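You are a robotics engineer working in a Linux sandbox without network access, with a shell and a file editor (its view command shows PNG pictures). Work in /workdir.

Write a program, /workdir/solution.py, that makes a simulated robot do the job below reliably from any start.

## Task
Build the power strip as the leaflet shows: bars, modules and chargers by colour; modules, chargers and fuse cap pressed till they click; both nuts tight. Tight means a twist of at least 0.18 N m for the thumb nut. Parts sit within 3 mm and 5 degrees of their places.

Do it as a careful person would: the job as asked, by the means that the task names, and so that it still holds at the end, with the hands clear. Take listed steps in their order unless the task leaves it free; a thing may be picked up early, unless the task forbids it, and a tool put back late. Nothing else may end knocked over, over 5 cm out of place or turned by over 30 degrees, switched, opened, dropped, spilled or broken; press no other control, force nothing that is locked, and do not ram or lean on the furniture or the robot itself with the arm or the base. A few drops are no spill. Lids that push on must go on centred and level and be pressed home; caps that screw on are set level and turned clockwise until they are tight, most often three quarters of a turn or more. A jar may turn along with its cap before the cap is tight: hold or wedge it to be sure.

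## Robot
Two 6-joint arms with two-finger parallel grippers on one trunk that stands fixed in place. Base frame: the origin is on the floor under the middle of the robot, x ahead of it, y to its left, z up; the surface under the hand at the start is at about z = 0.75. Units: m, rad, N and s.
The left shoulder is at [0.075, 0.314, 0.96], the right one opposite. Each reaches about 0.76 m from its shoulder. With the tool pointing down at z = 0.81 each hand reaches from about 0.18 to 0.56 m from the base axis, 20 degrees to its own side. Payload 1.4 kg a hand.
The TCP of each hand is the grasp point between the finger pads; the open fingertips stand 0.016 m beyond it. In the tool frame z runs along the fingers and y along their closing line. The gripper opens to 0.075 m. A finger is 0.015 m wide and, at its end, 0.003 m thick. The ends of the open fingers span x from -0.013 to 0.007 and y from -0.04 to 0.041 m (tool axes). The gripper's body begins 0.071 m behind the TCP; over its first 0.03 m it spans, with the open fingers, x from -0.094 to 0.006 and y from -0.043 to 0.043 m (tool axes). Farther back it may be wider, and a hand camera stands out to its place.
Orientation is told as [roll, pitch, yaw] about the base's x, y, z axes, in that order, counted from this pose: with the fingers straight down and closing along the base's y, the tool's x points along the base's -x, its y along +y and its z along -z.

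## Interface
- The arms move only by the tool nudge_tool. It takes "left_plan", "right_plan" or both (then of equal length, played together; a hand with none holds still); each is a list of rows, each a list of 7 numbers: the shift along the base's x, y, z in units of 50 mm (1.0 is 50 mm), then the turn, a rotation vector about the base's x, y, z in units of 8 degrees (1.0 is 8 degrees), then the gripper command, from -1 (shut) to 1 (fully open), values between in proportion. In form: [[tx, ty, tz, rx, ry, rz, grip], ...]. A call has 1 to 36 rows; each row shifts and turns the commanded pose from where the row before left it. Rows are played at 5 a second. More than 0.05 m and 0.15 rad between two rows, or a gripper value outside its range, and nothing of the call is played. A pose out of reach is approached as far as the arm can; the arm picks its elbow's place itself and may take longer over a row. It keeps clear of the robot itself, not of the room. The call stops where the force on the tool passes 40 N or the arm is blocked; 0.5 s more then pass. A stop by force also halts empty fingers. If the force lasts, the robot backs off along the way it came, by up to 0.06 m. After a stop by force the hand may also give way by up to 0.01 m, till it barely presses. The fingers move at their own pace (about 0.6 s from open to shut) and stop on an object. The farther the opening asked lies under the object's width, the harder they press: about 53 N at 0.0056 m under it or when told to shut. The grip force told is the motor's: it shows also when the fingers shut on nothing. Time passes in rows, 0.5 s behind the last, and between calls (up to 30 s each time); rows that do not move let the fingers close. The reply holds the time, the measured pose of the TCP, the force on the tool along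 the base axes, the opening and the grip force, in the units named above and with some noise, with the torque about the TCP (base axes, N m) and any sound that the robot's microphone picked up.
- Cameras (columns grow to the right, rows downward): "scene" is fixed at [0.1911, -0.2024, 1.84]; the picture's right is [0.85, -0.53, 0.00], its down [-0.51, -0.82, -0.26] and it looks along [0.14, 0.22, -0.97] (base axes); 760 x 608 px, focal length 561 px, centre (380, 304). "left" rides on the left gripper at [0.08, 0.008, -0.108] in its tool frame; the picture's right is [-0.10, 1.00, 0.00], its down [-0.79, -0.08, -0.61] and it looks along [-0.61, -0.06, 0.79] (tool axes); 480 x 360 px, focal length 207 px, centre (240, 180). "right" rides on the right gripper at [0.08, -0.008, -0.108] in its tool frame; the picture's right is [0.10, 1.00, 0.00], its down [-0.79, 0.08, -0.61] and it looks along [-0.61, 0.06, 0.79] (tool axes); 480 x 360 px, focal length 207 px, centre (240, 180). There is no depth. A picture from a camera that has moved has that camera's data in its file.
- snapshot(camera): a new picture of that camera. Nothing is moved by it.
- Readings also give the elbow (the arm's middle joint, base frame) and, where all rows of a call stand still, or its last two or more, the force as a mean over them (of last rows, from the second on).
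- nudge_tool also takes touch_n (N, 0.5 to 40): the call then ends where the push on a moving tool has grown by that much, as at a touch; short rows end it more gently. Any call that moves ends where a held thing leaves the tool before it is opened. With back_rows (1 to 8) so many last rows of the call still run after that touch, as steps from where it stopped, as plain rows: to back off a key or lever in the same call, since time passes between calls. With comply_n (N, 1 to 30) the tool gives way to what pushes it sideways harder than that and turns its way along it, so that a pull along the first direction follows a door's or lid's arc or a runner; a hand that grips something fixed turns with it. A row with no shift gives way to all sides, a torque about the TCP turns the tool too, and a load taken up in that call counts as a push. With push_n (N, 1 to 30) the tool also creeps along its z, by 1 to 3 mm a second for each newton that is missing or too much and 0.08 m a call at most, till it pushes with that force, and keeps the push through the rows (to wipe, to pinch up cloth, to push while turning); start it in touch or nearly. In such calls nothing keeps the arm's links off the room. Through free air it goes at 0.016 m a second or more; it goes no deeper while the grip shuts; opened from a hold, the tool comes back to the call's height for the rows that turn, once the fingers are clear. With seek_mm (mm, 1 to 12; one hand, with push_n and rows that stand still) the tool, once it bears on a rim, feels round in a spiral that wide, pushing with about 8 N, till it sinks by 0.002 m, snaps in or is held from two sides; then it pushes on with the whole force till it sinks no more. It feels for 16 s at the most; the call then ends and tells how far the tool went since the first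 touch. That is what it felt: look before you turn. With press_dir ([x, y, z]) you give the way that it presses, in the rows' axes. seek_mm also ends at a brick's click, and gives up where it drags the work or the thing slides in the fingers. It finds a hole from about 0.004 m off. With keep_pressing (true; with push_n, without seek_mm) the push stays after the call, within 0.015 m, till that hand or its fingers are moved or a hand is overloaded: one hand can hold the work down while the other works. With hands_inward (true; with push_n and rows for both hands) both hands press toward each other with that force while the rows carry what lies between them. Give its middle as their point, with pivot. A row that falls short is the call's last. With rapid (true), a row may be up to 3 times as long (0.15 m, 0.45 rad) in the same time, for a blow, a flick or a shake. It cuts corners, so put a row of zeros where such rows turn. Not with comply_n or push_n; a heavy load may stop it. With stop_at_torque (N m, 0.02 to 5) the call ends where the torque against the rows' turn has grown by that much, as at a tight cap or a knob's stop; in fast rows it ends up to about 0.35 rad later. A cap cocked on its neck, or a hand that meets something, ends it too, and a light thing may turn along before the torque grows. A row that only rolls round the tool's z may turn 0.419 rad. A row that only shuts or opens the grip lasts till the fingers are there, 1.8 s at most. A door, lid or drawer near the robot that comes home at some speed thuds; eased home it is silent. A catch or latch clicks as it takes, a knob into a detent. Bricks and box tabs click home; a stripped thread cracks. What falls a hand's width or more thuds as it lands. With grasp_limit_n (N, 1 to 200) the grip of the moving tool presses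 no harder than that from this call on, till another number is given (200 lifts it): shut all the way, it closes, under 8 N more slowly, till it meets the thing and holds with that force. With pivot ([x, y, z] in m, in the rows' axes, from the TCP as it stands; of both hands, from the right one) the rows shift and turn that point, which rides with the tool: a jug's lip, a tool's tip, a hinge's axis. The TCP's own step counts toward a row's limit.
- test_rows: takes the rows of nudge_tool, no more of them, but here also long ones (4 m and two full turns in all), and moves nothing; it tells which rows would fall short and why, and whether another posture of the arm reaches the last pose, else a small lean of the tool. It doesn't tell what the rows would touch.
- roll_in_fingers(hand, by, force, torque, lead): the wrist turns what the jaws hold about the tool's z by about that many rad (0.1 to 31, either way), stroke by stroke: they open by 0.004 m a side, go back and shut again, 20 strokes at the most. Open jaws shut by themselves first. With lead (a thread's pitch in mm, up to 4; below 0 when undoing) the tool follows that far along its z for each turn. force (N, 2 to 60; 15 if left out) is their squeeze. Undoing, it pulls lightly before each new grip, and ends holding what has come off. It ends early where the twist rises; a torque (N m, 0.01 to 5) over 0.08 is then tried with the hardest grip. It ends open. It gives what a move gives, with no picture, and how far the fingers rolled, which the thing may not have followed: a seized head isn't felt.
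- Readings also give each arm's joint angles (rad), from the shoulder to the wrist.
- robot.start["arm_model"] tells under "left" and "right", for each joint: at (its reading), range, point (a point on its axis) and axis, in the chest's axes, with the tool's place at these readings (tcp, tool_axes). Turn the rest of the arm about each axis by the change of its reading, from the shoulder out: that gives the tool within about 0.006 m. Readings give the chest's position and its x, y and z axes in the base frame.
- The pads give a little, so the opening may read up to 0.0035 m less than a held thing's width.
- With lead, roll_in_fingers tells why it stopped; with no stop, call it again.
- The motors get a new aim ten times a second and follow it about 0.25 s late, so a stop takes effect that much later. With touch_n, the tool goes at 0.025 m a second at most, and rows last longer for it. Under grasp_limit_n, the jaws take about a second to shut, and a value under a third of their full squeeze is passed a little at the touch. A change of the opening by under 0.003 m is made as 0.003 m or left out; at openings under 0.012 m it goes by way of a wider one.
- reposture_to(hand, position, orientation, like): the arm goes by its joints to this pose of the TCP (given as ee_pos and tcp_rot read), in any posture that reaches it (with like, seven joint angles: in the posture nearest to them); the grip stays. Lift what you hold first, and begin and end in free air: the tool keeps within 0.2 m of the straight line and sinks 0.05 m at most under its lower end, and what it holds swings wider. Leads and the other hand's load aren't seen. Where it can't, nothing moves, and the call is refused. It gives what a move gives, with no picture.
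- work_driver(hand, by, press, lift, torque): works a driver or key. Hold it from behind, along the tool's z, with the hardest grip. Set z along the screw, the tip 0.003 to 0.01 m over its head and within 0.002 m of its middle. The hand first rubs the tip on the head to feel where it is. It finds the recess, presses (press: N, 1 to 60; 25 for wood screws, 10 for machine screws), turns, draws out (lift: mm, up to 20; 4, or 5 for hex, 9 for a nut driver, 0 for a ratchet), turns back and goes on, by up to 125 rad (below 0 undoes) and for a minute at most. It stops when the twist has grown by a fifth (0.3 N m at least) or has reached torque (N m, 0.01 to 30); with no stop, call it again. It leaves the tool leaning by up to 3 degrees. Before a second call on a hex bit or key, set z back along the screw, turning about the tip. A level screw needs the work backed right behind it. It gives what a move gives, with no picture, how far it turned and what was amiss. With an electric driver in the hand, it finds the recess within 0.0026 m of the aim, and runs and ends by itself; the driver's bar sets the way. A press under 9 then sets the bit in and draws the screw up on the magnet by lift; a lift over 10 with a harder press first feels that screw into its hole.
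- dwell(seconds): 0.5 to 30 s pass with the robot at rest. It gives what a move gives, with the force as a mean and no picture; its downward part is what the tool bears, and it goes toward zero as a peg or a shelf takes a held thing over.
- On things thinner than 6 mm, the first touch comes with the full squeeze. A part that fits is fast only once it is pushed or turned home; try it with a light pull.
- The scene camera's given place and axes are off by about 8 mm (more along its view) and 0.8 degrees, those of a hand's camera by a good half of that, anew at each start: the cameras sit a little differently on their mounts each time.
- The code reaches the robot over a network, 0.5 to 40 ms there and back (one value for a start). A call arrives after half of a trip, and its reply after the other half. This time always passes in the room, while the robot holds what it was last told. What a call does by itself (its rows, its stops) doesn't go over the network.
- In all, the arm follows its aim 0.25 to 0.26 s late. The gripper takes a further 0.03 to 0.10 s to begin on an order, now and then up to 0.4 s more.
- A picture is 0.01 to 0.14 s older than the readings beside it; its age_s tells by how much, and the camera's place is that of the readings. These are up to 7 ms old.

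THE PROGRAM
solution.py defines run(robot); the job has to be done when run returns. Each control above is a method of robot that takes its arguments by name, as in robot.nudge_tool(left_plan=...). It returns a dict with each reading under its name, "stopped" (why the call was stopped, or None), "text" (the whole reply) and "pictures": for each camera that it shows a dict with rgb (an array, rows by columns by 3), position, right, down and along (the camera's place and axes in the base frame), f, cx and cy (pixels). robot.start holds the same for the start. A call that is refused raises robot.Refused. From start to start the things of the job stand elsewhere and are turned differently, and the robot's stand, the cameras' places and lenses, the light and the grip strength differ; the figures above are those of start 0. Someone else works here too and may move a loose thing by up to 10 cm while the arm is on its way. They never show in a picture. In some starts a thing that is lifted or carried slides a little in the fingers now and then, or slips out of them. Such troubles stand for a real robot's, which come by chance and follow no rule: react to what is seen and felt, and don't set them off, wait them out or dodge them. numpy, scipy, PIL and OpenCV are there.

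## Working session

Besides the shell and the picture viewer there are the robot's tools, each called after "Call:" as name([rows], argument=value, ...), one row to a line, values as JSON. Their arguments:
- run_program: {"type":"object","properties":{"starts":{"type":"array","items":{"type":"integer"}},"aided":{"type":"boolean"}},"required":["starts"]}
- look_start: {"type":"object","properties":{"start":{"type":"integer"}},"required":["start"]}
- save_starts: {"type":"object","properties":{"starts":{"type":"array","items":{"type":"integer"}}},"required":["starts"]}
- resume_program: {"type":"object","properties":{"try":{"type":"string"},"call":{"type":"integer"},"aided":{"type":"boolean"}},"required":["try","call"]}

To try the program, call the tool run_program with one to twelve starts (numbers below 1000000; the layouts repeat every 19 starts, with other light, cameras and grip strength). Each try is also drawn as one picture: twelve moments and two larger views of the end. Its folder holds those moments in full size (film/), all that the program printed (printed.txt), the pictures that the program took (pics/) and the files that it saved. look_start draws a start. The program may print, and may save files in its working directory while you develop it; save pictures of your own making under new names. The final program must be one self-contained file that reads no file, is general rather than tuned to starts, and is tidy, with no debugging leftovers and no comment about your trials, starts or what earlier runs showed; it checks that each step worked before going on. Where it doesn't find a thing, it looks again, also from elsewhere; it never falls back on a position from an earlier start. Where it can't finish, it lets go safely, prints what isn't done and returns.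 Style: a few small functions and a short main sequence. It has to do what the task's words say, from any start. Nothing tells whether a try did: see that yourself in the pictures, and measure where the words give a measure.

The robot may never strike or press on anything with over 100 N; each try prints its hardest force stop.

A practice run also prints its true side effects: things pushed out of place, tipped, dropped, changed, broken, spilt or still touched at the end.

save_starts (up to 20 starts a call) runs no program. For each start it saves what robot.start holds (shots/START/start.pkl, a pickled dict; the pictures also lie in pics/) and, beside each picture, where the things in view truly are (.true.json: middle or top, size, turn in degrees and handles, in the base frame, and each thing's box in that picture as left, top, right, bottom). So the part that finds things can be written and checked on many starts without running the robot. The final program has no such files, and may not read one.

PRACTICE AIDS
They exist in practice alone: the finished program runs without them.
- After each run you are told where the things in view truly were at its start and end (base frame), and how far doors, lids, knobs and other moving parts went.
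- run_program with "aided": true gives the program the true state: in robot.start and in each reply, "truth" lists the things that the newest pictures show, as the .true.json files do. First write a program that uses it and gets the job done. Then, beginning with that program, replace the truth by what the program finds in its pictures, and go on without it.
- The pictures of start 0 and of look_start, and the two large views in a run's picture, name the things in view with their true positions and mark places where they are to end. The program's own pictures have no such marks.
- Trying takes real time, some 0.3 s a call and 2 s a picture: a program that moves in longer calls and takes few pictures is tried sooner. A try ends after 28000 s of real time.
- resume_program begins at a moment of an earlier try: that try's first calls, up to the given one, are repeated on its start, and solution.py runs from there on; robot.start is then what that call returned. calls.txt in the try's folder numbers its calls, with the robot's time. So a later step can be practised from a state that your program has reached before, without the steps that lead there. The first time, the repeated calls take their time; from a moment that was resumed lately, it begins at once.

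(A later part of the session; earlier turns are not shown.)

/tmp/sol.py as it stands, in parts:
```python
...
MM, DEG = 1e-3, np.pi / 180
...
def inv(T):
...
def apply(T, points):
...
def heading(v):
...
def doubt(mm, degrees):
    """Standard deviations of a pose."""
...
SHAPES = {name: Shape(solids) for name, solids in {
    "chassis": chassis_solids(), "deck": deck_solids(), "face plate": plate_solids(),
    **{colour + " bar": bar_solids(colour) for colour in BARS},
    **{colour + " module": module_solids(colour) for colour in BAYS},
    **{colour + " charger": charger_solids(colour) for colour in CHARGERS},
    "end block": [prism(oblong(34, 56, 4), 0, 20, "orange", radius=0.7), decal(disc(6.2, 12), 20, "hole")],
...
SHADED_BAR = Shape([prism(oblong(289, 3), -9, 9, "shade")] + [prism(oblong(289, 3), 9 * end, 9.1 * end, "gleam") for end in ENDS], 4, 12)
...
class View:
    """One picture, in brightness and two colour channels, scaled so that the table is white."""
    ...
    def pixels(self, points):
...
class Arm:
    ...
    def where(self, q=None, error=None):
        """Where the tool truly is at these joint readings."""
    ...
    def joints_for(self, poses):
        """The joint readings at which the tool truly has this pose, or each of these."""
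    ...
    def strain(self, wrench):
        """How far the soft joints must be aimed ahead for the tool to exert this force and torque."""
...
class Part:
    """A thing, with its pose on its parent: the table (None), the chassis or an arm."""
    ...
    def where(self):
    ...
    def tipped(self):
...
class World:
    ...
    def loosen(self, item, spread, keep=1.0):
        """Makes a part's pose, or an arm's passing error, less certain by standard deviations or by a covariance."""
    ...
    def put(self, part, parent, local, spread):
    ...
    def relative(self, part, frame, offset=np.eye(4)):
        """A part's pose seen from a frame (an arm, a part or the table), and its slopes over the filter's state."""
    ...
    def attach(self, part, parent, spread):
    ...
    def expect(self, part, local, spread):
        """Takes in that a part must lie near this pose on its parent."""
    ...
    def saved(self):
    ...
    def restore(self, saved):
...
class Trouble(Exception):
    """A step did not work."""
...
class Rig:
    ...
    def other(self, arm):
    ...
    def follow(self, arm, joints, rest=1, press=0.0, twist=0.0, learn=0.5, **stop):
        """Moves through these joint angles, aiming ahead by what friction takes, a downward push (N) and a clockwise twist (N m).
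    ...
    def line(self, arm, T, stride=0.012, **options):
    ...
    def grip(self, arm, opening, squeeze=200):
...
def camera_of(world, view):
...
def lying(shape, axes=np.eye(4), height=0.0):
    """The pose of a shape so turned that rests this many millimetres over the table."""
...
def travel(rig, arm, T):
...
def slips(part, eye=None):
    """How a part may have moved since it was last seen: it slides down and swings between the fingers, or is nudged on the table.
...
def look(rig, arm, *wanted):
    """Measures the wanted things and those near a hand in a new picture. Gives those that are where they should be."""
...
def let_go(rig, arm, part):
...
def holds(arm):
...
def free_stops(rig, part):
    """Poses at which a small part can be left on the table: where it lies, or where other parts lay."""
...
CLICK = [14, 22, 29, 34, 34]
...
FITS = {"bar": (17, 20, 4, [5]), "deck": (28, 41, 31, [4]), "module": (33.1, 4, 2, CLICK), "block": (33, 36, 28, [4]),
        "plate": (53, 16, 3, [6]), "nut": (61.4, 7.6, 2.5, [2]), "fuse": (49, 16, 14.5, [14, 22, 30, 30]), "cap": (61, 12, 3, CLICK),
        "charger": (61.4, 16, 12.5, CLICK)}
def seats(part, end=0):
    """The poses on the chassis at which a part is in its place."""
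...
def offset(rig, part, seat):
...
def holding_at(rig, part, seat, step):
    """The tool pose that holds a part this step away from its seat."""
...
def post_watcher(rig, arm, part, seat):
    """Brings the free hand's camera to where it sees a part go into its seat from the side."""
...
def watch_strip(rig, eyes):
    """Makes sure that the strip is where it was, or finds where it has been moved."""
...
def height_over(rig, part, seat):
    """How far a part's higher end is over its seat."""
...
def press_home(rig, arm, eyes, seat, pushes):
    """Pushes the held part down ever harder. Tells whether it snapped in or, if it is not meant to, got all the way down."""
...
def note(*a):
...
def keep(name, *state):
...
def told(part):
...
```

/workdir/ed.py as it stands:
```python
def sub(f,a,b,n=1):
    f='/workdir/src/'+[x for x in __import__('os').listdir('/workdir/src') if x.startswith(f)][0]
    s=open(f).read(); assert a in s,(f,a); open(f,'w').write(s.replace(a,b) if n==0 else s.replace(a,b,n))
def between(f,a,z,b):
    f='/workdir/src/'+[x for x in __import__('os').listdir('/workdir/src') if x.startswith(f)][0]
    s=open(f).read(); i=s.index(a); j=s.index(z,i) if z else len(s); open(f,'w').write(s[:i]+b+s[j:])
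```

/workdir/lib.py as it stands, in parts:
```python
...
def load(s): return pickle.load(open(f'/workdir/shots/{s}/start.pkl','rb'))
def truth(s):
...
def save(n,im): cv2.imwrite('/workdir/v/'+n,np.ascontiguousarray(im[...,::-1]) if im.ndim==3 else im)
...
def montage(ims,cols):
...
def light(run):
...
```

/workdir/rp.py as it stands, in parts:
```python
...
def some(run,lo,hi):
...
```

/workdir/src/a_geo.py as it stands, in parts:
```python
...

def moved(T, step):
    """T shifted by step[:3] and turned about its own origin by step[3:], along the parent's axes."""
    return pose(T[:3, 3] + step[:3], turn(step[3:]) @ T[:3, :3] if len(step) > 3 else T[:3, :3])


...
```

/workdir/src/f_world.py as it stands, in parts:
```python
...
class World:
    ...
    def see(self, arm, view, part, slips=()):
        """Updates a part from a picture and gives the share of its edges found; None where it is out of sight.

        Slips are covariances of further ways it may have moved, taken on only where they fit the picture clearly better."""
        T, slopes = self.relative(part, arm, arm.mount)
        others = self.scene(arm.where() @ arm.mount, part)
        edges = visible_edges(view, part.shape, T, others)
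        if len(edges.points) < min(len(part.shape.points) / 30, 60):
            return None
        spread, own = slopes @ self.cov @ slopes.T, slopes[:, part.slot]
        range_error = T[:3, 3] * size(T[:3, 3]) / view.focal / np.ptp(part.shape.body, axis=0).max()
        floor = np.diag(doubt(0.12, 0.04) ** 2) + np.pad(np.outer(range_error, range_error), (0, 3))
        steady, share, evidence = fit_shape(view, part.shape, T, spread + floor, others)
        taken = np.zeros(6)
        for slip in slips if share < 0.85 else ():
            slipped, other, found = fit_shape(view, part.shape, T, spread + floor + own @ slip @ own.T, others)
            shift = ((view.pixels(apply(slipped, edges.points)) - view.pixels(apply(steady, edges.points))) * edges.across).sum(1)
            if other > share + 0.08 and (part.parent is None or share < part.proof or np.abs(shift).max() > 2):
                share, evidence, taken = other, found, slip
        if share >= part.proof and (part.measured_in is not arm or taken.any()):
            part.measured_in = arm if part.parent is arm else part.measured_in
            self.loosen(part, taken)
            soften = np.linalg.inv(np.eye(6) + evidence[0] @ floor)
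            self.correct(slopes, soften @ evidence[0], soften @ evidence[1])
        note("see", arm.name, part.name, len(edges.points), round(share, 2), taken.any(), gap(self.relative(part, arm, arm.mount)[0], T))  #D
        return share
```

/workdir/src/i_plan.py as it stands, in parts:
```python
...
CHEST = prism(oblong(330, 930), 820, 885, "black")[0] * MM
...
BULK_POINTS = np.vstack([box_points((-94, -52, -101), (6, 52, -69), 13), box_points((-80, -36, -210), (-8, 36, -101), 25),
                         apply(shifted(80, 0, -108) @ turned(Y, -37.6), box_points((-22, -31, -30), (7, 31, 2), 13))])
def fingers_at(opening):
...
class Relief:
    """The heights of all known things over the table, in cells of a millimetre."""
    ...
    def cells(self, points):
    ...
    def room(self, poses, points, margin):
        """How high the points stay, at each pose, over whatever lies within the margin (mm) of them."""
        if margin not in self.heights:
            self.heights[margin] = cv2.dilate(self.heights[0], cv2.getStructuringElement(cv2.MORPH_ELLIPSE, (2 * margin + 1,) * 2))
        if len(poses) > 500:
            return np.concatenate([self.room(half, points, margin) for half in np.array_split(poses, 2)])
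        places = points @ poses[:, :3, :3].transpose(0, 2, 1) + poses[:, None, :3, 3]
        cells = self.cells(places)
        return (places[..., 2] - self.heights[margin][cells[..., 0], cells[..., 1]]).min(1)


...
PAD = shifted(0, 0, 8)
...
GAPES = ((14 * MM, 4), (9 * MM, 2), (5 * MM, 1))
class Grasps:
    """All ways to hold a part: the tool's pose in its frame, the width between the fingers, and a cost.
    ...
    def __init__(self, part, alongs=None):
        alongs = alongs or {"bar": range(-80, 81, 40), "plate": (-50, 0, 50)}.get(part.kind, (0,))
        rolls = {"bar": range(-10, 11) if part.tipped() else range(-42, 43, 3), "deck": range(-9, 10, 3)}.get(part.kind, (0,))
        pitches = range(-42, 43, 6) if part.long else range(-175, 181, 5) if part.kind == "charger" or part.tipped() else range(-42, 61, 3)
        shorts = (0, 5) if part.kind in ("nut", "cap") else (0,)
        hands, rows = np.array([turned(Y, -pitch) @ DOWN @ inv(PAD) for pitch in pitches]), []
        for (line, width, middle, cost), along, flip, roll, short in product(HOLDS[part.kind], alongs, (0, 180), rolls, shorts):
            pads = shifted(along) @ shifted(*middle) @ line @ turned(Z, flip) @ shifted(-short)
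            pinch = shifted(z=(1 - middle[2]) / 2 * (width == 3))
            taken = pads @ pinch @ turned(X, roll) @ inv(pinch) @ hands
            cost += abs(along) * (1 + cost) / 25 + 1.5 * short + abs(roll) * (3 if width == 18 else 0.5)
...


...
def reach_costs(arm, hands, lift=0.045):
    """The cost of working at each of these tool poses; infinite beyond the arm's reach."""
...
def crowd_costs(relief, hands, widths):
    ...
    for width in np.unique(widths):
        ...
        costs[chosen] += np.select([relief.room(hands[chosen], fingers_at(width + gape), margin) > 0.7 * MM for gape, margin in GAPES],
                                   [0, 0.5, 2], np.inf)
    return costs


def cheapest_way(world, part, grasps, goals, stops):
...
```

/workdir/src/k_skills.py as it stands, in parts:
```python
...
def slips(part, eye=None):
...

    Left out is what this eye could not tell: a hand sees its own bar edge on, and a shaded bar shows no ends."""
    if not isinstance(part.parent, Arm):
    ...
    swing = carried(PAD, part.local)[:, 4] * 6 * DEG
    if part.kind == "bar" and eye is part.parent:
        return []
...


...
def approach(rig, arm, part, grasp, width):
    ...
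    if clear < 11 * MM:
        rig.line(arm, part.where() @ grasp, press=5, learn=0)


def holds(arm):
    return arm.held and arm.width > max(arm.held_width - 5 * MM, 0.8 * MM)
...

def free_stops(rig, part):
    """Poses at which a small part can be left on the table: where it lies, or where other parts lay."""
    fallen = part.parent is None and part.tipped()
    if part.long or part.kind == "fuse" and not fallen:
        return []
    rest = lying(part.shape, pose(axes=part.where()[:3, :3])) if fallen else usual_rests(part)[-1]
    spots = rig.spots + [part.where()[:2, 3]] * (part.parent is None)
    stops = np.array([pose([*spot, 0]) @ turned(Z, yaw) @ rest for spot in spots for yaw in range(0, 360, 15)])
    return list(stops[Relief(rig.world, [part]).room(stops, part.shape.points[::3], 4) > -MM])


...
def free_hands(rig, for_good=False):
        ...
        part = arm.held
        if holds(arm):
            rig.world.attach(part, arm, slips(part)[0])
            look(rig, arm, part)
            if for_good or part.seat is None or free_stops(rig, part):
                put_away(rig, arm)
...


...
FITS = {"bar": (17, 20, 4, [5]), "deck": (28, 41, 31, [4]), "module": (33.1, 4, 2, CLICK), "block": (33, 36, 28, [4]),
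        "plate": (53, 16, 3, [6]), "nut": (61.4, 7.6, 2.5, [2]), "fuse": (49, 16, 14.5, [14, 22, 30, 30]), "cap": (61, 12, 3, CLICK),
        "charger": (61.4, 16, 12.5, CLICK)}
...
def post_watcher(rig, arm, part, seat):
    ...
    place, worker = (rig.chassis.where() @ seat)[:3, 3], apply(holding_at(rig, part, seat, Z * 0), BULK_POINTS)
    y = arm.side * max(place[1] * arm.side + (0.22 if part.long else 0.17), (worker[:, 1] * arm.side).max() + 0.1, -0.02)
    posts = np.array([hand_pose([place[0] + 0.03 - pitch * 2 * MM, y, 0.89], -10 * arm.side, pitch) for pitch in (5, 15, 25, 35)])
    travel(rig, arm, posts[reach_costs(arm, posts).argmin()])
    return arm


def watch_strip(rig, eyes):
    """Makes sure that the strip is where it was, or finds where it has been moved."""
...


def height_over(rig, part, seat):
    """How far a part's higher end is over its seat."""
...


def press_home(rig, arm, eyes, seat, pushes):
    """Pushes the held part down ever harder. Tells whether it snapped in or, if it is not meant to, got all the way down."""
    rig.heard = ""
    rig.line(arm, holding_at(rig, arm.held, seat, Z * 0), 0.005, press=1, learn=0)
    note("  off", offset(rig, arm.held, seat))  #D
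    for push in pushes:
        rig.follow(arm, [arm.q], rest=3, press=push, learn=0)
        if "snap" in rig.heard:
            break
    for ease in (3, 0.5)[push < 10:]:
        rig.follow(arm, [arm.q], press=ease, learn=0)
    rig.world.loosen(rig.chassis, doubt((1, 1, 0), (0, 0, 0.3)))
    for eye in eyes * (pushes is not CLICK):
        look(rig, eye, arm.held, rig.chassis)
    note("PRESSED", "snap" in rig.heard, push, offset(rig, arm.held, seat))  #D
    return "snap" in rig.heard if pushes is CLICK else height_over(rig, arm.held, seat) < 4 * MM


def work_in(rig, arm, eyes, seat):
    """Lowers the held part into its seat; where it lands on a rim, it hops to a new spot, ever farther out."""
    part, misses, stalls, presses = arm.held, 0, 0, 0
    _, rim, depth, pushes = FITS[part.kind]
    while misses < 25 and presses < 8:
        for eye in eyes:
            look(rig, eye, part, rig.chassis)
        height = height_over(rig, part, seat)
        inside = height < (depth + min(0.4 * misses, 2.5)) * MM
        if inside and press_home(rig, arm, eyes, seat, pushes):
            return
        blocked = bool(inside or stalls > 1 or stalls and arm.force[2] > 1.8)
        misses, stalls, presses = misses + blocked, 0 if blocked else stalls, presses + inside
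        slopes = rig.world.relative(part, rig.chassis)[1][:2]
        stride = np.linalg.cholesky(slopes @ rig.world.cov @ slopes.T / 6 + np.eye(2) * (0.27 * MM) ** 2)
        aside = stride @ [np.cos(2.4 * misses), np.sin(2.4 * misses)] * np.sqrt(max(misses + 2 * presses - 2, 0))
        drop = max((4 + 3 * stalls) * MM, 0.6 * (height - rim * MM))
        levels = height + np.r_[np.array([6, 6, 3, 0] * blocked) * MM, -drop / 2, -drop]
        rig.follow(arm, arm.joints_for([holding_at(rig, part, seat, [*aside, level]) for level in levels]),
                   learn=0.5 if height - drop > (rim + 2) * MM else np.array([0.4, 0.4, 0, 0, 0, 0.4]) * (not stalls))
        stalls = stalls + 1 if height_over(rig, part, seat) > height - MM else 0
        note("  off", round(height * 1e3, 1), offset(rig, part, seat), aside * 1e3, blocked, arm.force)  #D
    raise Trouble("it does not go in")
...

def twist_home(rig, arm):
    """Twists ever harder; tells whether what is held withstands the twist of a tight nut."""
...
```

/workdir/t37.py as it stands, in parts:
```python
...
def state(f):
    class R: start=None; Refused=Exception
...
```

```bash
cd /workdir && export OMP_NUM_THREADS=1 && cat > t38.py <<'E'
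from t37 import *
W=[state('runs/034_start83/state_*stock.pkl').world, pickle.load(open('/tmp/w_007_start26.pkl','rb'))[0]]
for w in W:
  for p in w.parts: p.__dict__={**Part(p.name).__dict__,**p.__dict__}; p.shape=SHAPES[p.name]
  part=[p for p in w.parts if p.name=='face plate'][0]; print(part.where()[:3,3],heading(part.where()[:3,0]))
  G=Grasps(part); h=part.where()@G.taken; R=Relief(w,[part])
  for a in w.arms:
    c0=reach_costs(a,h,.015); c1=np.min([reach_costs(a,w.parts[0].where()@s@G.held) for s in seats(part)],0)
    for i in np.flatnonzero(np.isfinite(c0+c1)):
      r=R.room(h[[i]],BULK_POINTS,7)
      if r>-.03:
        P=apply(h[i],BULK_POINTS); c=R.cells(P); k=(P[:,2]-R.heights[7][c[:,0],c[:,1]]).argmin()
        print(a.name,i,G.widths[i],(G.taken[i]@PAD)[:3,3],h[i][:3,2],(a.joints_for(h[i])/DEG).round(),r,P[k],BULK_POINTS[k],[R.room(h[[i]],fingers_at(G.widths[i]+g),m) for g,m in GAPES][-1])
E
python3 t38.py | cut -c1-220 | head -30
```

```text
[0.206 0.066 0.763] 95.73227413874916
left 190 0.0087 [-0.05   0.     0.004] [-0.31 -0.03 -0.95] [ -59.   30.  116.   43.  -18. -111.] [-0.024] [ 0.172 -0.017  0.861] [-0.069  0.029 -0.069] [-0.042]
left 191 0.0087 [-0.05   0.     0.004] [-0.407 -0.04  -0.913] [ -56.   33.  113.   48.  -23. -115.] [-0.015] [ 0.172 -0.029  0.87 ] [-0.082  0.04  -0.069] [0.007]
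left 199 0.0087 [-0.05   0.     0.004] [-0.31 -0.03 -0.95] [-47.  42. 104.  47. -16.  57.] [0.012] [ 0.168 -0.02   0.897] [ 0.084 -0.031 -0.102] [0.008]
left 200 0.0087 [-0.05   0.     0.004] [-0.209 -0.02  -0.978] [-49.  38. 108.  43. -12.  60.] [0.007] [ 0.155 -0.021  0.892] [ 0.084 -0.031 -0.102] [0.008]
left 201 0.0087 [-0.05   0.     0.004] [-0.106 -0.009 -0.994] [-51.  34. 112.  39.  -7.  63.] [0.] [ 0.142 -0.022  0.885] [ 0.084 -0.031 -0.102] [0.008]
left 202 0.0087 [-0.05   0.     0.004] [-0.002  0.001 -1.   ] [-54.  31. 115.  35.  -2.  65.] [-0.008] [ 0.13  -0.024  0.877] [ 0.084 -0.031 -0.102] [0.009]
left 203 0.0087 [-0.05   0.     0.004] [ 0.102  0.012 -0.995] [-57.  29. 119.  31.   4.  68.] [-0.018] [ 0.119 -0.025  0.867] [ 0.084 -0.031 -0.102] [0.008]
left 204 0.0087 [-0.05   0.     0.004] [ 0.205  0.022 -0.979] [-59.  27. 122.  28.   9.  71.] [-0.028] [ 0.109 -0.026  0.857] [ 0.084 -0.031 -0.102] [0.007]
left 220 0.0087 [0.    0.    0.004] [-0.31 -0.03 -0.95] [ -54.   23.  128.   40.  -18. -115.] [-0.028] [0.172 0.103 0.857] [-0.057 -0.04  -0.069] [-0.053]
left 225 0.0087 [0.    0.    0.004] [-0.668 -0.066 -0.742] [-36.  55.  95.  66. -29.  39.] [0.003] [0.332 0.026 0.761] [-0.094 -0.052 -0.069] [0.008]
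left 226 0.0087 [0.    0.    0.004] [-0.587 -0.058 -0.808] [-37.  50. 100.  60. -26.  42.] [0.015] [0.332 0.026 0.773] [-0.094 -0.052 -0.069] [0.008]
left 227 0.0087 [0.    0.    0.004] [-0.5   -0.049 -0.865] [-38.  45. 105.  54. -22.  46.] [0.028] [0.33  0.026 0.786] [-0.094 -0.052 -0.069] [0.008]
left 228 0.0087 [-0.     0.     0.004] [-0.407 -0.04  -0.913] [-40.  40. 110.  48. -19.  49.] [0.017] [0.172 0.081 0.902] [ 0.084  0.019 -0.102] [0.008]
left 229 0.0087 [-0.     0.     0.004] [-0.31 -0.03 -0.95] [-42.  36. 115.  43. -15.  52.] [0.013] [0.163 0.03  0.898] [ 0.084 -0.031 -0.102] [0.008]
left 230 0.0087 [0.    0.    0.004] [-0.209 -0.02  -0.978] [-44.  32. 119.  39. -11.  55.] [0.007] [0.15  0.029 0.892] [ 0.084 -0.031 -0.102] [0.008]
left 231 0.0087 [0.    0.    0.004] [-0.106 -0.009 -0.994] [-46.  28. 123.  34.  -6.  58.] [0.] [0.137 0.027 0.885] [ 0.084 -0.031 -0.102] [0.008]
left 232 0.0087 [0.    0.    0.004] [-0.002  0.001 -1.   ] [-49.  25. 127.  30.  -2.  61.] [-0.008] [0.125 0.026 0.877] [ 0.084 -0.031 -0.102] [0.009]
left 233 0.0087 [0.    0.    0.004] [ 0.102  0.012 -0.995] [-52.  22. 130.  26.   4.  63.] [-0.017] [0.114 0.025 0.868] [ 0.084 -0.031 -0.102] [0.008]
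left 234 0.0087 [0.    0.    0.004] [ 0.205  0.022 -0.979] [-55.  19. 134.  23.   9.  66.] [-0.028] [0.104 0.024 0.857] [ 0.084 -0.031 -0.102] [0.008]
left 255 0.0087 [0.05  0.    0.004] [-0.668 -0.066 -0.742] [-29.  52. 104.  63. -25.  33.] [0.003] [0.327 0.076 0.761] [-0.094 -0.052 -0.069] [0.008]
left 256 0.0087 [0.05  0.    0.004] [-0.587 -0.058 -0.808] [-30.  46. 109.  57. -22.  36.] [0.015] [0.327 0.076 0.773] [-0.094 -0.052 -0.069] [0.008]
left 257 0.0087 [0.05  0.    0.004] [-0.5   -0.049 -0.865] [-32.  41. 114.  51. -20.  39.] [0.028] [0.325 0.076 0.786] [-0.094 -0.052 -0.069] [0.008]
left 258 0.0087 [0.05  0.    0.004] [-0.407 -0.04  -0.913] [-33.  36. 119.  46. -17.  42.] [0.017] [0.172 0.081 0.902] [ 0.084 -0.031 -0.102] [0.008]
left 259 0.0087 [0.05  0.    0.004] [-0.31 -0.03 -0.95] [-35.  31. 124.  40. -14.  45.] [0.013] [0.158 0.08  0.898] [ 0.084 -0.031 -0.102] [0.008]
left 260 0.0087 [0.05  0.    0.004] [-0.209 -0.02  -0.978] [-37.  26. 129.  35. -10.  48.] [0.007] [0.145 0.078 0.892] [ 0.084 -0.031 -0.102] [0.008]
left 261 0.0087 [0.05  0.    0.004] [-0.106 -0.009 -0.994] [-40.  22. 133.  31.  -6.  51.] [0.] [0.132 0.077 0.885] [ 0.084 -0.031 -0.102] [0.008]
left 262 0.0087 [0.05  0.    0.004] [-0.002  0.001 -1.   ] [-43.  18. 137.  26.  -2.  54.] [-0.008] [0.12  0.076 0.877] [ 0.084 -0.031 -0.102] [0.009]
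left 263 0.0087 [0.05  0.    0.004] [ 0.102  0.012 -0.995] [-46.  15. 141.  22.   3.  57.] [-0.017] [0.109 0.075 0.868] [ 0.084 -0.031 -0.102] [0.008]
right 200 0.0087 [-0.05   0.     0.004] [-0.209 -0.02  -0.978] [ 52.  44.  96.  50.  13. -47.] [0.007] [ 0.155 -0.021  0.892] [ 0.084 -0.031 -0.102] [0.008]
```

```bash
cd /workdir && export OMP_NUM_THREADS=1 && python3 t38.py | cut -c1-220 | sed -n '/^\[0.21/,$p' | awk 'NR==1 || NR%8==0' | head -6; python3 - <<'E'
from t37 import *
w=pickle.load(open('/tmp/w_007_start26.pkl','rb'))[0]
print([(p.name,(p.local[:2,3]*100).round().tolist()) for p in w.parts if p.local[0,3]<.3])
E
```

```text
[0.213 0.065 0.762] 95.49136305911543
left 202 0.0087 [-0.05   0.     0.004] [-0.002  0.001 -1.   ] [-53.  32. 114.  35.  -2.  65.] [-0.008] [ 0.137 -0.023  0.877] [ 0.084 -0.031 -0.102] [0.008]
left 230 0.0087 [0.    0.    0.004] [-0.209 -0.019 -0.978] [-43.  32. 118.  40. -11.  54.] [0.007] [0.156 0.029 0.892] [ 0.084 -0.031 -0.102] [0.008]
left 258 0.0087 [0.05  0.    0.004] [-0.407 -0.038 -0.913] [-33.  36. 118.  47. -17.  42.] [0.027] [0.172 0.13  0.912] [ 0.091  0.019 -0.111] [0.007]
right 201 0.0087 [-0.05   0.     0.004] [-0.106 -0.009 -0.994] [ 53.  41. 100.  45.   9. -48.] [-0.] [ 0.149 -0.022  0.885] [ 0.084 -0.031 -0.102] [0.008]
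right 263 0.0087 [0.05  0.    0.004] [ 0.102  0.011 -0.995] [ 65.  49.  81.  49.  -1. -60.] [-0.018] [0.116 0.075 0.867] [ 0.084 -0.031 -0.102] [0.008]
[('face plate', [21.0, 7.0]), ('blue module', [20.0, 34.0]), ('black module', [29.0, 43.0]), ('grey module', [30.0, 34.0]), ('fuse cap', [29.0, 53.0]), ('thumb nut', [21.0, -23.0]), ('white module', [19.0, 45.0]), ('red charger', [29.0, -15.0]), ('white charger', [27.0, -42.0])]
```

```bash
cd /workdir && grep -h -o -E "\(row [0-9]+: [^;]*" runs/*/log.txt | sed -E 's/row [0-9]+//' | sort | uniq -c; grep -l -E "robot's|own body|trunk|itself" runs/*/log.txt runs/*/printed.txt 2>/dev/null | head; ls exp; grep -l test_rows exp/*.py
```

```text
      7 (: joint 4 at its end (1 is at the shoulder)
      1 (: joint 6 at its end (1 is at the shoulder)
      1 (: the arm can't take that pose from this posture
     38 (: the arm would meet the other arm
     64 (: the arm would meet the robot's body
runs/020_start45/log.txt
runs/021_start7/log.txt
base.py
e1.py
e10.py
e11.py
e12.py
e13.py
e14.py
e15.py
e16.py
e17.py
e2.py
e20.py
e3.py
e4.py
e5.py
e6.py
e7.py
e8.py
e9.py
exp/e11.py
exp/e3.py
```

```bash
cd /workdir && cat exp/e11.py | head -40; head -c 2500 runs/021_start7/log.txt; grep -h "robot's body" runs/020_start45/log.txt | head -3 | cut -c1-250
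```

```text
STRICT=True
def run(robot):
    import re
    rig = Rig(robot); arm = rig.arms[0]; out = []
    for y, z in ((.06, .775), (.4, .775), (.06, .83), (.06, .9), (.46, .775), (.5, .775), (.54, .775)):
        for yaw, pitch, roll in ((0,0,0),(45,0,0),(90,0,0),(-45,0,0),(-90,0,0),(-135,0,0),(135,0,0),(-90,0,9),(-90,0,-9),(-90,20,0),(0,-20,0),(0,20,0)):
            A, B = hand_pose([.4, y, z], yaw, pitch, roll), hand_pose([.12, y, z], yaw, pitch, roll)
            if joint_room(backward(1, hand_pose([.25, y, z], yaw, pitch, roll))) < 0: continue
            P = [arm.aim, hand_pose([.4, .3, .95]), hand_pose([.36, y, .95], yaw / 2), hand_pose([.36, y, z], yaw, pitch, roll), B]
            r = robot.test_rows(left_plan=[[*map(float, gap(b, a) / doubt(50, 8)), 1] for a, b in zip(P, P[1:])])
            out.append((y, z, yaw, pitch, roll, r['text'])); note(*out[-1])
    pickle.dump(out, open('out.pkl', 'wb'))
0.06 0.775 0 0 0 left hand would fall short: row 4 (row 4: the arm would meet the robot's body; short by 0.048 m and 0.0 rad; no clear posture reaches the last pose from here)
0.06 0.775 45 0 0 left hand would fall short: row 4 (row 4: the arm would meet the robot's body; short by 0.09 m and 0.0 rad; no clear posture reaches the last pose from here)
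0.06 0.775 -45 0 0 left hand would fall short: row 4 (row 4: the arm would meet the other arm; short by 0.139 m and 0.0 rad; no clear posture reaches the last pose from here)
0.06 0.775 -90 0 0 left hand would fall short: row 2, 3, 4 (row 2: the arm would meet the other arm; short by 0.008 m and 0.017 rad; no clear posture reaches the last pose from here)
0.06 0.775 -135 0 0 left hand would fall short: row 2, 3, 4 (row 2: the arm would meet the other arm; short by 0.021 m and 0.105 rad; no clear posture reaches the last pose from here)
0.06 0.775 -90 0 9 left hand would fall short: row 2, 3, 4 (row 2: the arm would meet the other arm; short by 0.008 m and 0.017 rad; no clear posture reaches the last pose from here)
0.06 0.775 -90 0 -9 left hand would fall short: row 2, 3, 4 (row 2: the arm would meet the other arm; short by 0.008 m and 0.017 rad; no clear posture reaches the last pose from here)
0.06 0.775 -90 20 0 left hand would fall short: row 2, 3, 4 (row 2: the arm would meet the other arm; short by 0.008 m and 0.017 rad; no clear posture reaches the last pose from here)
0.06 0.775 0 -20 0 left hand would fall short: row 4 (row 4: the arm would meet the robot's body; short by 0.042 m and 0.0 rad; no clear posture reaches the last pose from here)
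0.06 0.775 0 20 0 left hand would fall short: row 4 (row 4: the arm would meet the robot's body; short by 0.184 m and 0.0 rad; no clear posture reaches the last pose from here)
0.4 0.775 0 0 0 left hand would fall short: row 4 (row 4: the arm would meet the robot's body; short by 0.054 m and 0.0 rad; no clear posture reaches the last pose from here)
0.4 0.775 45 0 0 left hand would fall short: row 4 (row 4: the arm would meet the robot's body; short by 0.087 m and 0.0 rad; no clear posture reaches the last pose from here)
0.4 0.775 90 0 0 left hand would fall short: row 4 (row 4: the arm would meet the robot's body; short by 0.105 m and 0.0 rad; no clear posture reaches the last pose from here)
0.4 0.775 -45 0 0 left hand would fall short: row 4 (row 4: the arm would meet the robot's body; short by 0.096 m and 0.0 rad; no clear posture reaches the last pose from he#495 690.8 l 3  at [189.  454.6 822. ] lag [0. 0. 0.] F [ 0.2 -0.3  0.8] w 54.1 left hand out of reach, approached as far as the arm can: row 1 (row 1: the arm would meet the robot's body; short by 0.011 m and 0.0 rad)
#496 691.5 l 3  at [188.4 454.2 820.8] lag [0. 0. 0.] F [0.1 1.4 0.3] w 54.1 left hand out of reach, approached as far as the arm can: row 1 (row 1: the arm would meet the robot's body; short by 0.023 m and 0.0 rad)
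#497 692.3 l 3  at [188.3 454.2 820.9] lag [0. 0. 0.] F [-0.4 -0.2  0.7] w 54.1 left hand out of reach, approached as far as the arm can: row 1 (row 1: the arm would meet the robot's body; short by 0.022 m and 0.0 rad)
```

```bash
cd /workdir && grep -E "^0.4 0.775|^0.06 0.83 (0|90)|^0.06 0.9 (0|90)" runs/021_start7/log.txt | sed -E "s/left hand would fall short//; s/the arm would meet//; s/and 0.0 rad.*//"; python3 - <<'E'
from lib import *
print([t for t in truth(7) if 'plate' in t['name'] or 'chassis' in t['name']])
for r in ('034_start83','020_start45','007_start26','032_start64'):
  try:
    L=light(r); print(r,{(t['name'],tuple(t['centre']),t['yaw']) for d in L[:25] for t in d['truth'] or [] if t['centre'][0]<.25})
  except Exception as e: print(e)
E
python3 sh.py 034_start83 6 17 -s 1.5 -n
```

```text
0.4 0.775 0 0 0 : row 4 (row 4:  the robot's body; short by 0.054 m 
0.4 0.775 45 0 0 : row 4 (row 4:  the robot's body; short by 0.087 m 
0.4 0.775 90 0 0 : row 4 (row 4:  the robot's body; short by 0.105 m 
0.4 0.775 -45 0 0 : row 4 (row 4:  the robot's body; short by 0.096 m 
0.4 0.775 -90 0 0 : row 4 (row 4:  the robot's body; short by 0.105 m 
0.4 0.775 135 0 0 : row 4 (row 4:  the robot's body; short by 0.156 m 
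0.4 0.775 -90 0 -9 : row 4 (row 4:  the robot's body; short by 0.096 m 
0.4 0.775 0 -20 0 : row 4 (row 4:  the robot's body; short by 0.046 m 
0.4 0.775 0 20 0 : row 4 (row 4:  the robot's body; short by 0.183 m 
0.06 0.83 0 0 0 : row 4 (row 4:  the robot's body; short by 0.052 m 
0.06 0.83 0 -20 0 : row 4 (row 4:  the robot's body; short by 0.057 m 
0.06 0.83 0 20 0 : row 4 (row 4:  the robot's body; short by 0.061 m 
0.06 0.9 0 0 0 every row is in reach
0.06 0.9 0 -20 0 : row 3 (row 3: joint 4 at its end (1 is at the shoulder); short by 0.012 m and 0.087 rad; another posture of the arm reaches the last pose)
0.06 0.9 0 20 0 every row is in reach
[{'name': 'strip chassis', 'centre': [0.329, 0.059, 0.784], 'size': [0.39, 0.074, 0.069], 'yaw': 95.0, 'tilt': 0, 'foot_top_z': [0.75, 0.819], 'box': [220, 64, 480, 127]}, {'name': 'face plate', 'centre': [0.205, 0.063, 0.764], 'size': [0.38, 0.058, 0.004], 'yaw': -84.0, 'tilt': 0, 'foot_top_z': [0.762, 0.766], 'box': [234, 0, 480, 19]}]
034_start83 {('white socket module', (0.184, 0.451, 0.764), -32.0), ('thumb nut', (0.203, -0.232, 0.758), -19.0), ('blue socket module', (0.189, 0.339, 0.764), -72.0), ('face plate', (0.205, 0.063, 0.764), -84.0)}
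020_start45 {('white socket module', (0.184, 0.451, 0.764), -32.0), ('thumb nut', (0.203, -0.232, 0.758), -19.0), ('blue socket module', (0.189, 0.339, 0.764), -72.0), ('face plate', (0.205, 0.063, 0.764), -84.0)}
007_start26 {('white socket module', (0.184, 0.451, 0.764), -32.0), ('thumb nut', (0.203, -0.232, 0.758), -19.0), ('blue socket module', (0.189, 0.339, 0.764), -72.0), ('face plate', (0.205, 0.063, 0.764), -84.0)}
032_start64 {('white socket module', (0.184, 0.451, 0.764), -32.0), ('thumb nut', (0.203, -0.232, 0.758), -19.0), ('blue socket module', (0.189, 0.339, 0.764), -72.0), ('face plate', (0.205, 0.063, 0.764), -84.0)}
```

View /workdir/v/a.png

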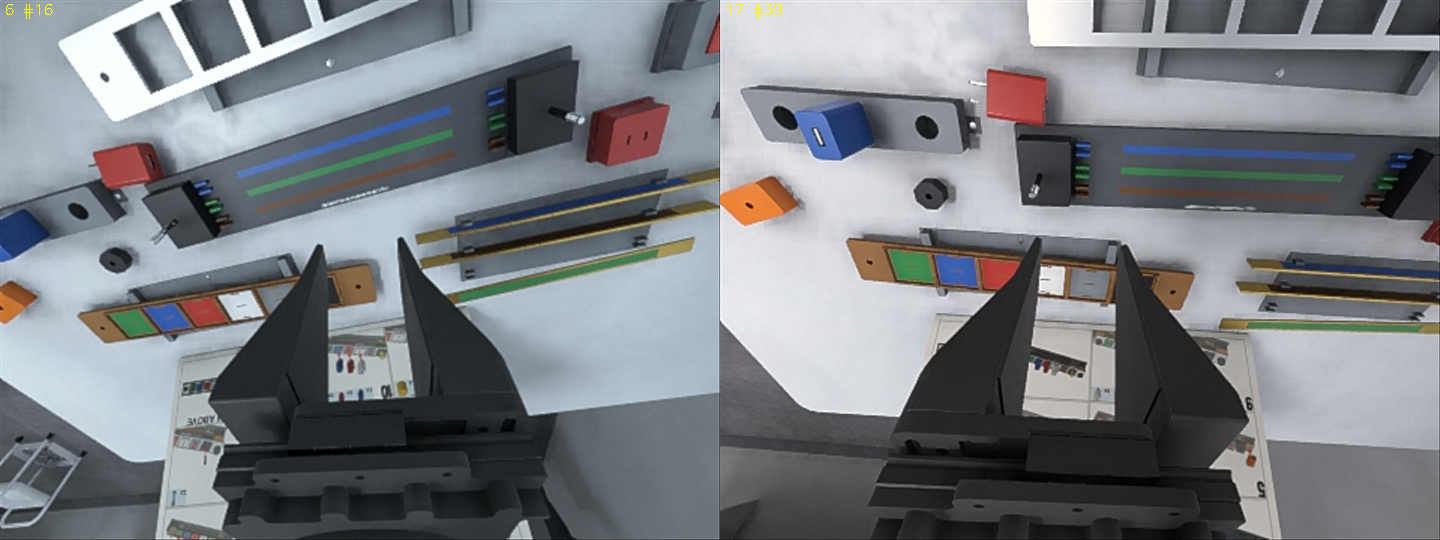

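```bash
cd /workdir && export OMP_NUM_THREADS=1 && python3 - <<'E'
from t37 import *
from rp import some
ims=[]
for run,ids in (('034_start83',(6,17)),('034_start81',(6,17))):
  rig=state('runs/%s/state_*stock.pkl'%run); w=rig.world; sh=some(run,0,18)
  P=[p for p in w.parts if p.name=='face plate'][0].where()
  for i in ids:
    d=sh[i]; arm=w.arms[d['arm']=='right']; v=View(d['pic'],arm,[(a['reading'],a['q'],a['play'],a['width']) for a in d['arms']])
    C=camera_of(w,v); g=np.stack(np.meshgrid(np.arange(-200,200,.5),np.arange(-80,80,.5)),-1)
    uv=np.float32(v.pixels(apply(inv(C)@P,np.dstack([g,0*g[...,0]])*MM))); im=cv2.remap(d['pic']['rgb'],uv,None,cv2.INTER_CUBIC)
    for y in range(-60,61,10): cv2.line(im,(395,160+2*y),(405,160+2*y),(255,0,0))
    ims.append(im)
save('a.png',montage(ims,2))
E
```

```text
(no output)
```

View /workdir/v/a.png

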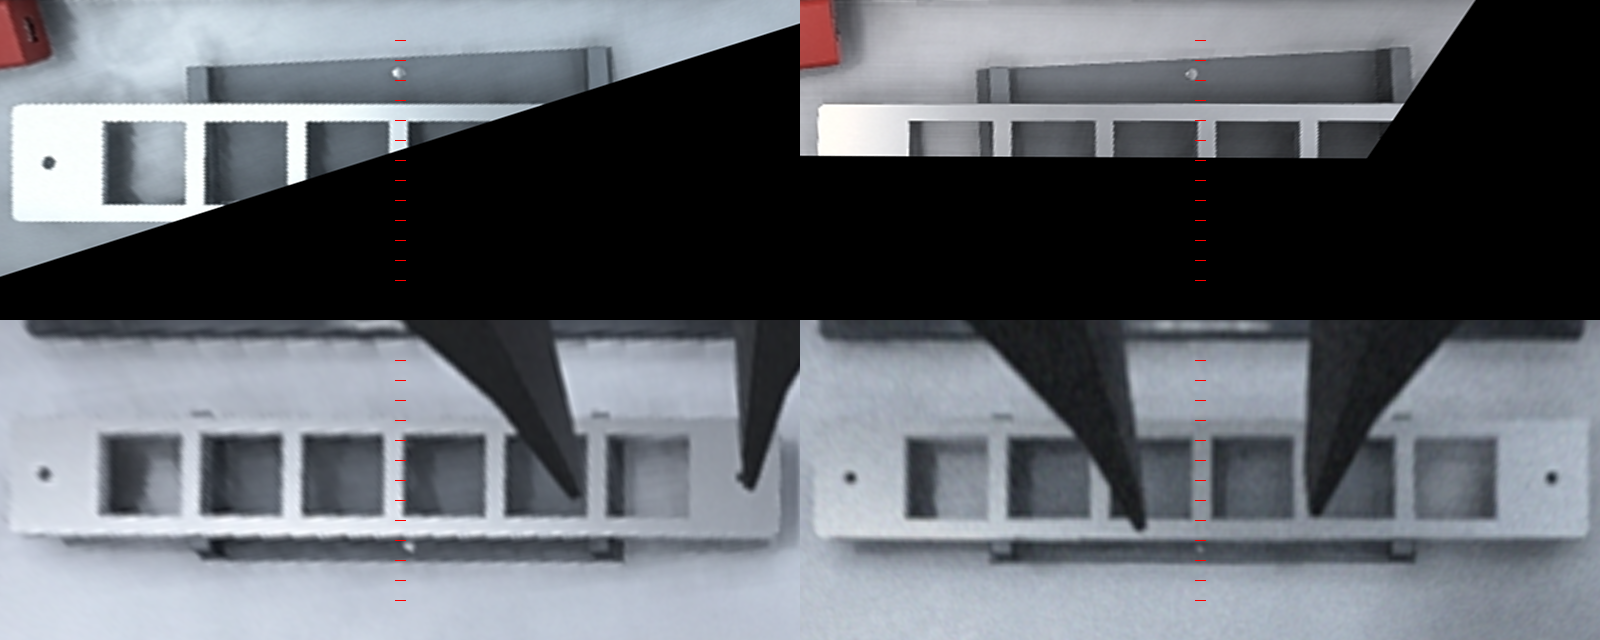

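```bash
cd /workdir && export OMP_NUM_THREADS=1 && cat > /tmp/e4.py <<'E'
import sys; sys.path.insert(0,'/workdir')
from ed import *
sub('i_','''"deck": range(-9, 10, 3)}.get(part.kind, (0,))''','''"deck": range(-9, 10, 3), "plate": (-6, 0, 6)}.get(part.kind, (0,))''')
sub('i_','''        if len(poses) > 500:
            return np.concatenate([self.room(half, points, margin) for half in np.array_split(poses, 2)])
        places = points @ poses[:, :3, :3].transpose(0, 2, 1) + poses[:, None, :3, 3]
''','''        if len(poses) > 500:
            return np.concatenate([self.room(half, points, margin) for half in np.array_split(poses, 2)])
        places = apply_each(poses, points)
''')
sub('a_','''def moved(T, step):''','''def apply_each(poses, points):
    return points @ poses[:, :3, :3].transpose(0, 2, 1) + poses[:, None, :3, 3]


def moved(T, step):''')
sub('i_','''                                   [0, 0.5, 2], np.inf)
''','''                                   [0, 0.5, 2], np.inf)
        places = apply_each(hands[chosen], np.vstack([fingers_at(width + 0.014)[::7], BULK_POINTS[::7]]))
        costs[chosen] += np.interp(np.maximum(CHEST.min(0) - places, places - CHEST.max(0)).max(2).min(1), [0, 0.02], [12, 0])
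''')
sub('k_','''    Left out is what this eye could not tell: a hand sees its own bar edge on, and a shaded bar shows no ends."""''','''    Left out is what this eye could not tell: a hand sees its own bar edge on, the other one sees small parts
    from too far, and a shaded bar shows no ends."""''')
sub('k_','''    if part.kind == "bar" and eye is part.parent:''','''    if eye and (part.kind == "bar" if eye is part.parent else not part.long):''')
sub('f_','''        for slip in slips if share < 0.85 else ():''','''        for slip in slips if share < (0.55 if part.kind == "fuse" else 0.85) else ():''')
sub('k_','''        rig.line(arm, part.where() @ grasp, press=5, learn=0)
''','''        rig.line(arm, part.where() @ grasp, press=5, learn=0)
        rig.grip(arm, width + 2 * MM)
        rig.follow(arm, [arm.q], press=6, learn=0)
''')
between('k_','def free_stops','    rest = lying(','''def free_stops(rig, part):
    """Poses at which a part can be left for a while: where it lies or other parts lay; for the plate, farther out on its stand."""
    fallen = part.parent is None and part.tipped()
    if part.kind == "plate" and part.parent is None and part.where()[0, 3] < CHEST[:, 0].max() + 0.07:
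        return [moved(part.where(), X * 0.032)]
    if part.long or part.kind == "fuse" and not fallen:
        return []
''')
sub('k_','''        if holds(arm):
            rig.world.attach(part, arm, slips(part)[0])
''','''        if holds(arm):
            part.shape = SHAPES[part.name]
            rig.world.attach(part, arm, slips(part)[0])
''')
sub('k_','''"cap": (61, 12, 3, CLICK)''','''"cap": (61, 12, 2.8, CLICK)''')
sub('k_','''(worker[:, 1] * arm.side).max() + 0.1, -0.02)
''','''(worker[:, 1] * arm.side).max() + 0.125, -0.02)
    arm.opening = 0.02
''')
between('k_','def watch_strip','def height_over','''def watch_strip(rig, eyes, part):
    """Measures a part over the strip, and makes sure that the strip is where it was, or finds where it has been moved."""
    before = rig.world.saved()
    for spread in (0, 10, 30, 60):
        rig.world.loosen(rig.chassis, doubt((spread, spread, 0), (0, 0, spread / 10)))
        if all(rig.chassis in look(rig, eye, part, rig.chassis) for eye in eyes[::-1]):
            return
        rig.world.restore(before)
    if not any(rig.chassis in look(rig, eye, rig.chassis) for eye in eyes):
        raise Trouble("the chassis is not where it was")


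''')
between('k_','def press_home','def twist_home','''def press_home(rig, arm, eyes, seat, pushes):
    """Pushes the held part down ever harder. Tells whether it snapped in or, if it is not meant to, got all the way down."""
    rig.line(arm, holding_at(rig, arm.held, seat, Z * 0), 0.005, press=1, learn=0)
    note("  off", offset(rig, arm.held, seat))  #D
    for push in pushes:
        if rig.follow(arm, [arm.q], rest=3, press=push, learn=0) or "snap" in rig.heard:
            break
    for ease in (3, 0.5)[push < 10:]:
        rig.follow(arm, [arm.q], press=ease, learn=0)
    rig.world.loosen(rig.chassis, doubt((1, 1, 0), (0, 0, 0.3)))
    for eye in eyes * (pushes is not CLICK):
        look(rig, eye, arm.held, rig.chassis)
    note("PRESSED", "snap" in rig.heard, push, offset(rig, arm.held, seat))  #D
    return "snap" in rig.heard if pushes is CLICK else height_over(rig, arm.held, seat) < 4 * MM


def shake(rig, arm, start):
    """Rubs a part that is caught on the studs to and fro, in ever new directions, while it presses lightly."""
    angles = start + np.arange(7) * 154 * DEG
    rig.follow(arm, [arm.q + arm.strain(4 * np.r_[np.cos(a), np.sin(a), 0, 0, 0, 0]) for a in angles] + [arm.q], press=2, learn=0)
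    rig.world.loosen(rig.chassis, doubt((1, 1, 0), (0, 0, 0.3)))


def search_step(rig, part, misses):
    """Where to try after so many misses: along a spiral that is as wide as the part's place is uncertain."""
    slopes = rig.world.relative(part, rig.chassis)[1][:2]
    stride = np.linalg.cholesky(slopes @ rig.world.cov @ slopes.T / 6 + np.eye(2) * (0.35 * MM) ** 2)
    return stride @ [np.cos(2.4 * misses), np.sin(2.4 * misses)] * np.sqrt(max(misses - 1, 0))


def work_in(rig, arm, eyes, seat):
    """Lowers the held part into its seat; where it lands on a rim, it is lifted and tried at a new spot."""
    part, misses, stalls, presses = arm.held, 0, 0, 0
    _, rim, depth, pushes = FITS[part.kind]
    hosts = [p for p in rig.kit if p.kind == "module" and p.fitted and abs(p.seat[0, 3] - seat[0, 3]) < part.shape.high[0]]
    seat = moved(seat, sum([offset(rig, host, host.seat)[:3] / len(hosts) for host in hosts], Z * 0) * [1, 1, 0])
    while misses < 14 and presses < 5:
        for eye in eyes:
            look(rig, eye, part, rig.chassis, *hosts)
        height = height_over(rig, part, seat)
        inside = height < (depth + 0.2 * misses) * MM or "snap" in rig.heard
        if inside and press_home(rig, arm, eyes, seat, pushes):
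            return
        blocked = bool(inside or stalls > 1 or stalls and arm.force[2] > 1.8)
        misses, presses = misses + blocked, presses + inside
        if blocked and part.kind == "bar" and height > 15 * MM:
            seat = moved(seat, X * 1.5 * MM * np.sign(offset(rig, part, seat)[4]))
        rise = 5 * MM if blocked else -max((4 + 3 * stalls) * MM, 0.6 * (height - rim * MM))
        aside = search_step(rig, part, misses)
        if blocked and part.kind == "plate" and height < 13 * MM and misses % 4:
            shake(rig, arm, misses)
        else:
            rig.follow(arm, arm.joints_for([holding_at(rig, part, seat, [*aside, height + rise * share]) for share in (0.5, 1)]),
                       learn=0.5 if height + rise > (rim + 2) * MM else np.array([0.4, 0.4, 0, 0, 0, 0.4]) * (not stalls))
        stalls = 0 if blocked or height_over(rig, part, seat) < height - MM else stalls + 1
        note("  off", round(height * 1e3, 1), offset(rig, part, seat), aside * 1e3, blocked, arm.force)  #D
    raise Trouble("it does not go in")


def sits(rig, eyes, part, seat):
    """Tells whether a part that has been let go shows in its seat."""
    if part.kind == "fuse":
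        rig.world.put(part, rig.chassis, seat, doubt(1, 2))
    seen = any([part in look(rig, eye, part) for eye in eyes])
    step = np.abs(offset(rig, part, seat))
    note("PLACED", part.name, seen, offset(rig, part, seat)); told(part); told(rig.chassis)  #D
    return seen and step[2] < 4 * MM and step[1] + step[5] * 0.135 * part.long < 3 * MM


def fit(rig, arm, part, seat):
    """Puts the held part into its seat, lets go, and checks that it has stayed there."""
    travel(rig, arm, holding_at(rig, part, seat, Z * (FITS[part.kind][1] + 25) * MM))
    eyes, rig.heard = [arm, post_watcher(rig, rig.other(arm), part, seat)], ""
    keep("over " + part.name, rig)  #D
    watch_strip(rig, eyes, part)
    if part.kind == "bar":
        part.shape, part.measured_in = SHADED_BAR, None
    work_in(rig, arm, eyes, seat)
    part.fitted = FITS[part.kind][3] is CLICK
    rig.world.attach(part, rig.chassis, doubt(1.5, 2))
    let_go(rig, arm, part)
    if not (sits(rig, eyes, part, seat) or part.fitted):
        raise Trouble("it does not sit in its place")
    rig.world.expect(part, seat, doubt((1, 1, 1), (0.3, 0.3, 30)) if part.kind in ("nut", "fuse", "cap") else doubt((1, 0.8, 0.3), (0.3, 0.3, 1)))
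    part.fitted = True


''')
E
python3 /tmp/e4.py; ONLY='plate|module|nut' python3 t18.py 7 2 17; N=24 python3 rp.py '\w+ bar' 034 | tail -1
```

```text
L7
  face plate 22.2  | l w58 [-50, 0, 2] ln6 r-6 e105 w-18 -> ln5 r-6 e75 w-33
L17
  thumb nut 22.5  | r w26 [2, 5, 15] ln53 r0 e54 w13 -> ln54 r0 e105 w-7 | l w26 [0, 0, 12] ln0 r0 e120 w-10 -> ln0 r0 e89 w0
L2
mean rms [1.19, 0.46, 0.77, 0.8]
```

```bash
cd /workdir && export OMP_NUM_THREADS=1 && python3 - <<'E'
from ed import *
sub('i_','[0, 0.02], [12, 0])','[0, 0.008, 0.02], [25, 6, 0])')
E
ONLY='plate|module' python3 t18.py 7; N=30 python3 rp.py 'green bar' 034_start85 -v | grep -v ' l err' | cut -c1-110;  N=30 python3 rp.py 'brown bar' 034_start87 -v | grep -v ' l err' | cut -c1-110
```

```text
L7
  face plate 34.9  | l w58 [-50, 0, 2] ln8 r-6 e98 w-17 -> ln8 r-6 e67 w-31
85 green bar (51, 52, 82) first [-0.7  0.3 -0.7 -0.4] rms [1.1 0.4 1.1 1.3] max [2.  0.7 1.5 2.8]
  52 r err [-0.6  0.7 -0.5] tilt 0.4/1 350 0.67 
  55 r err [-0.7  0.3 -0.7] tilt 0.6/1 74 0.84 
  57 r err [ 0.3 -0.5  1. ] tilt 0.7/1 80 0.73 
  59 r err [-0.3 -0.1 -1. ] tilt 1.0/0 85 0.84 
  61 r err [-0.3  0.2 -0.2] tilt 0.8/1 82 0.84 
  63 r err [ 0.6  0.3 -0.9] tilt 0.9/2 84 0.77 
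  65 r err [ 0.9  0.1 -1.4] tilt 1.0/2 84 0.77 
  67 r err [ 1.2  0.  -1.3] tilt 1.1/2 84 0.84 
  69 r err [ 1.  -0.5 -1.3] tilt 1.0/3 84 0.64 
  71 r err [ 1.8 -0.7 -1.1] tilt 1.0/3 83 0.65 
  73 r err [ 2.  -0.7 -1.5] tilt 1.2/4 84 0.61 
  75 r err [ 1.6  0.2 -1.3] tilt 2.9/4 83 0.87 !
  77 r err [ 1.4  0.3 -1.3] tilt 3.0/4 78 0.88 
  79 r err [ 0.5 -0.5 -1.2] tilt 3.1/4 78 0.90 
  81 r err [ 1.1  0.5 -1.1] tilt 1.7/1 84 0.81 
mean rms [1.14, 0.42, 1.15, 1.3]
87 brown bar (25, 26, 56) first [ 0.4 -0.5  1.8  1.4] rms [0.7 0.6 1.  1.6] max [1.4 1.  1.8 2.5]
  26 r err [ 0.5 -1.2  3. ] tilt 1.4/0 316 0.95 
  29 r err [ 0.4 -0.5  1.8] tilt 1.4/0 70 0.90 
  31 r err [ 0.6 -0.   1.3] tilt 1.3/1 70 0.91 
  33 r err [ 0.9 -0.1  1.7] tilt 0.9/1 70 0.95 
  35 r err [ 0.3 -0.6  1.3] tilt 0.2/1 70 0.92 
  37 r err [ 0.4 -0.3  1.2] tilt 0.2/2 71 0.92 
  39 r err [ 0.4 -0.2  0.8] tilt 0.1/2 71 0.91 
  41 r err [ 0.2 -0.4  0.9] tilt 0.3/2 71 0.91 
  43 r err [ 0.3 -0.2  0.7] tilt 1.1/3 71 0.85 
  45 r err [ 0.5 -1.   0.9] tilt 0.6/3 71 0.89 
  47 r err [ 1.3 -1.   0.7] tilt 1.4/3 71 0.84 
  49 r err [ 1.  -0.8  0.4] tilt 1.5/3 71 0.75 
  51 r err [ 1.4 -0.7  0.6] tilt 1.8/3 71 0.67 
  53 r err [ 0.5 -0.8  0.2] tilt 1.5/3 71 0.94 !
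  55 r err [ 0.5 -0.8  0.7] tilt 1.5/4 71 0.94 
mean rms [0.73, 0.62, 1.03, 1.62]
```

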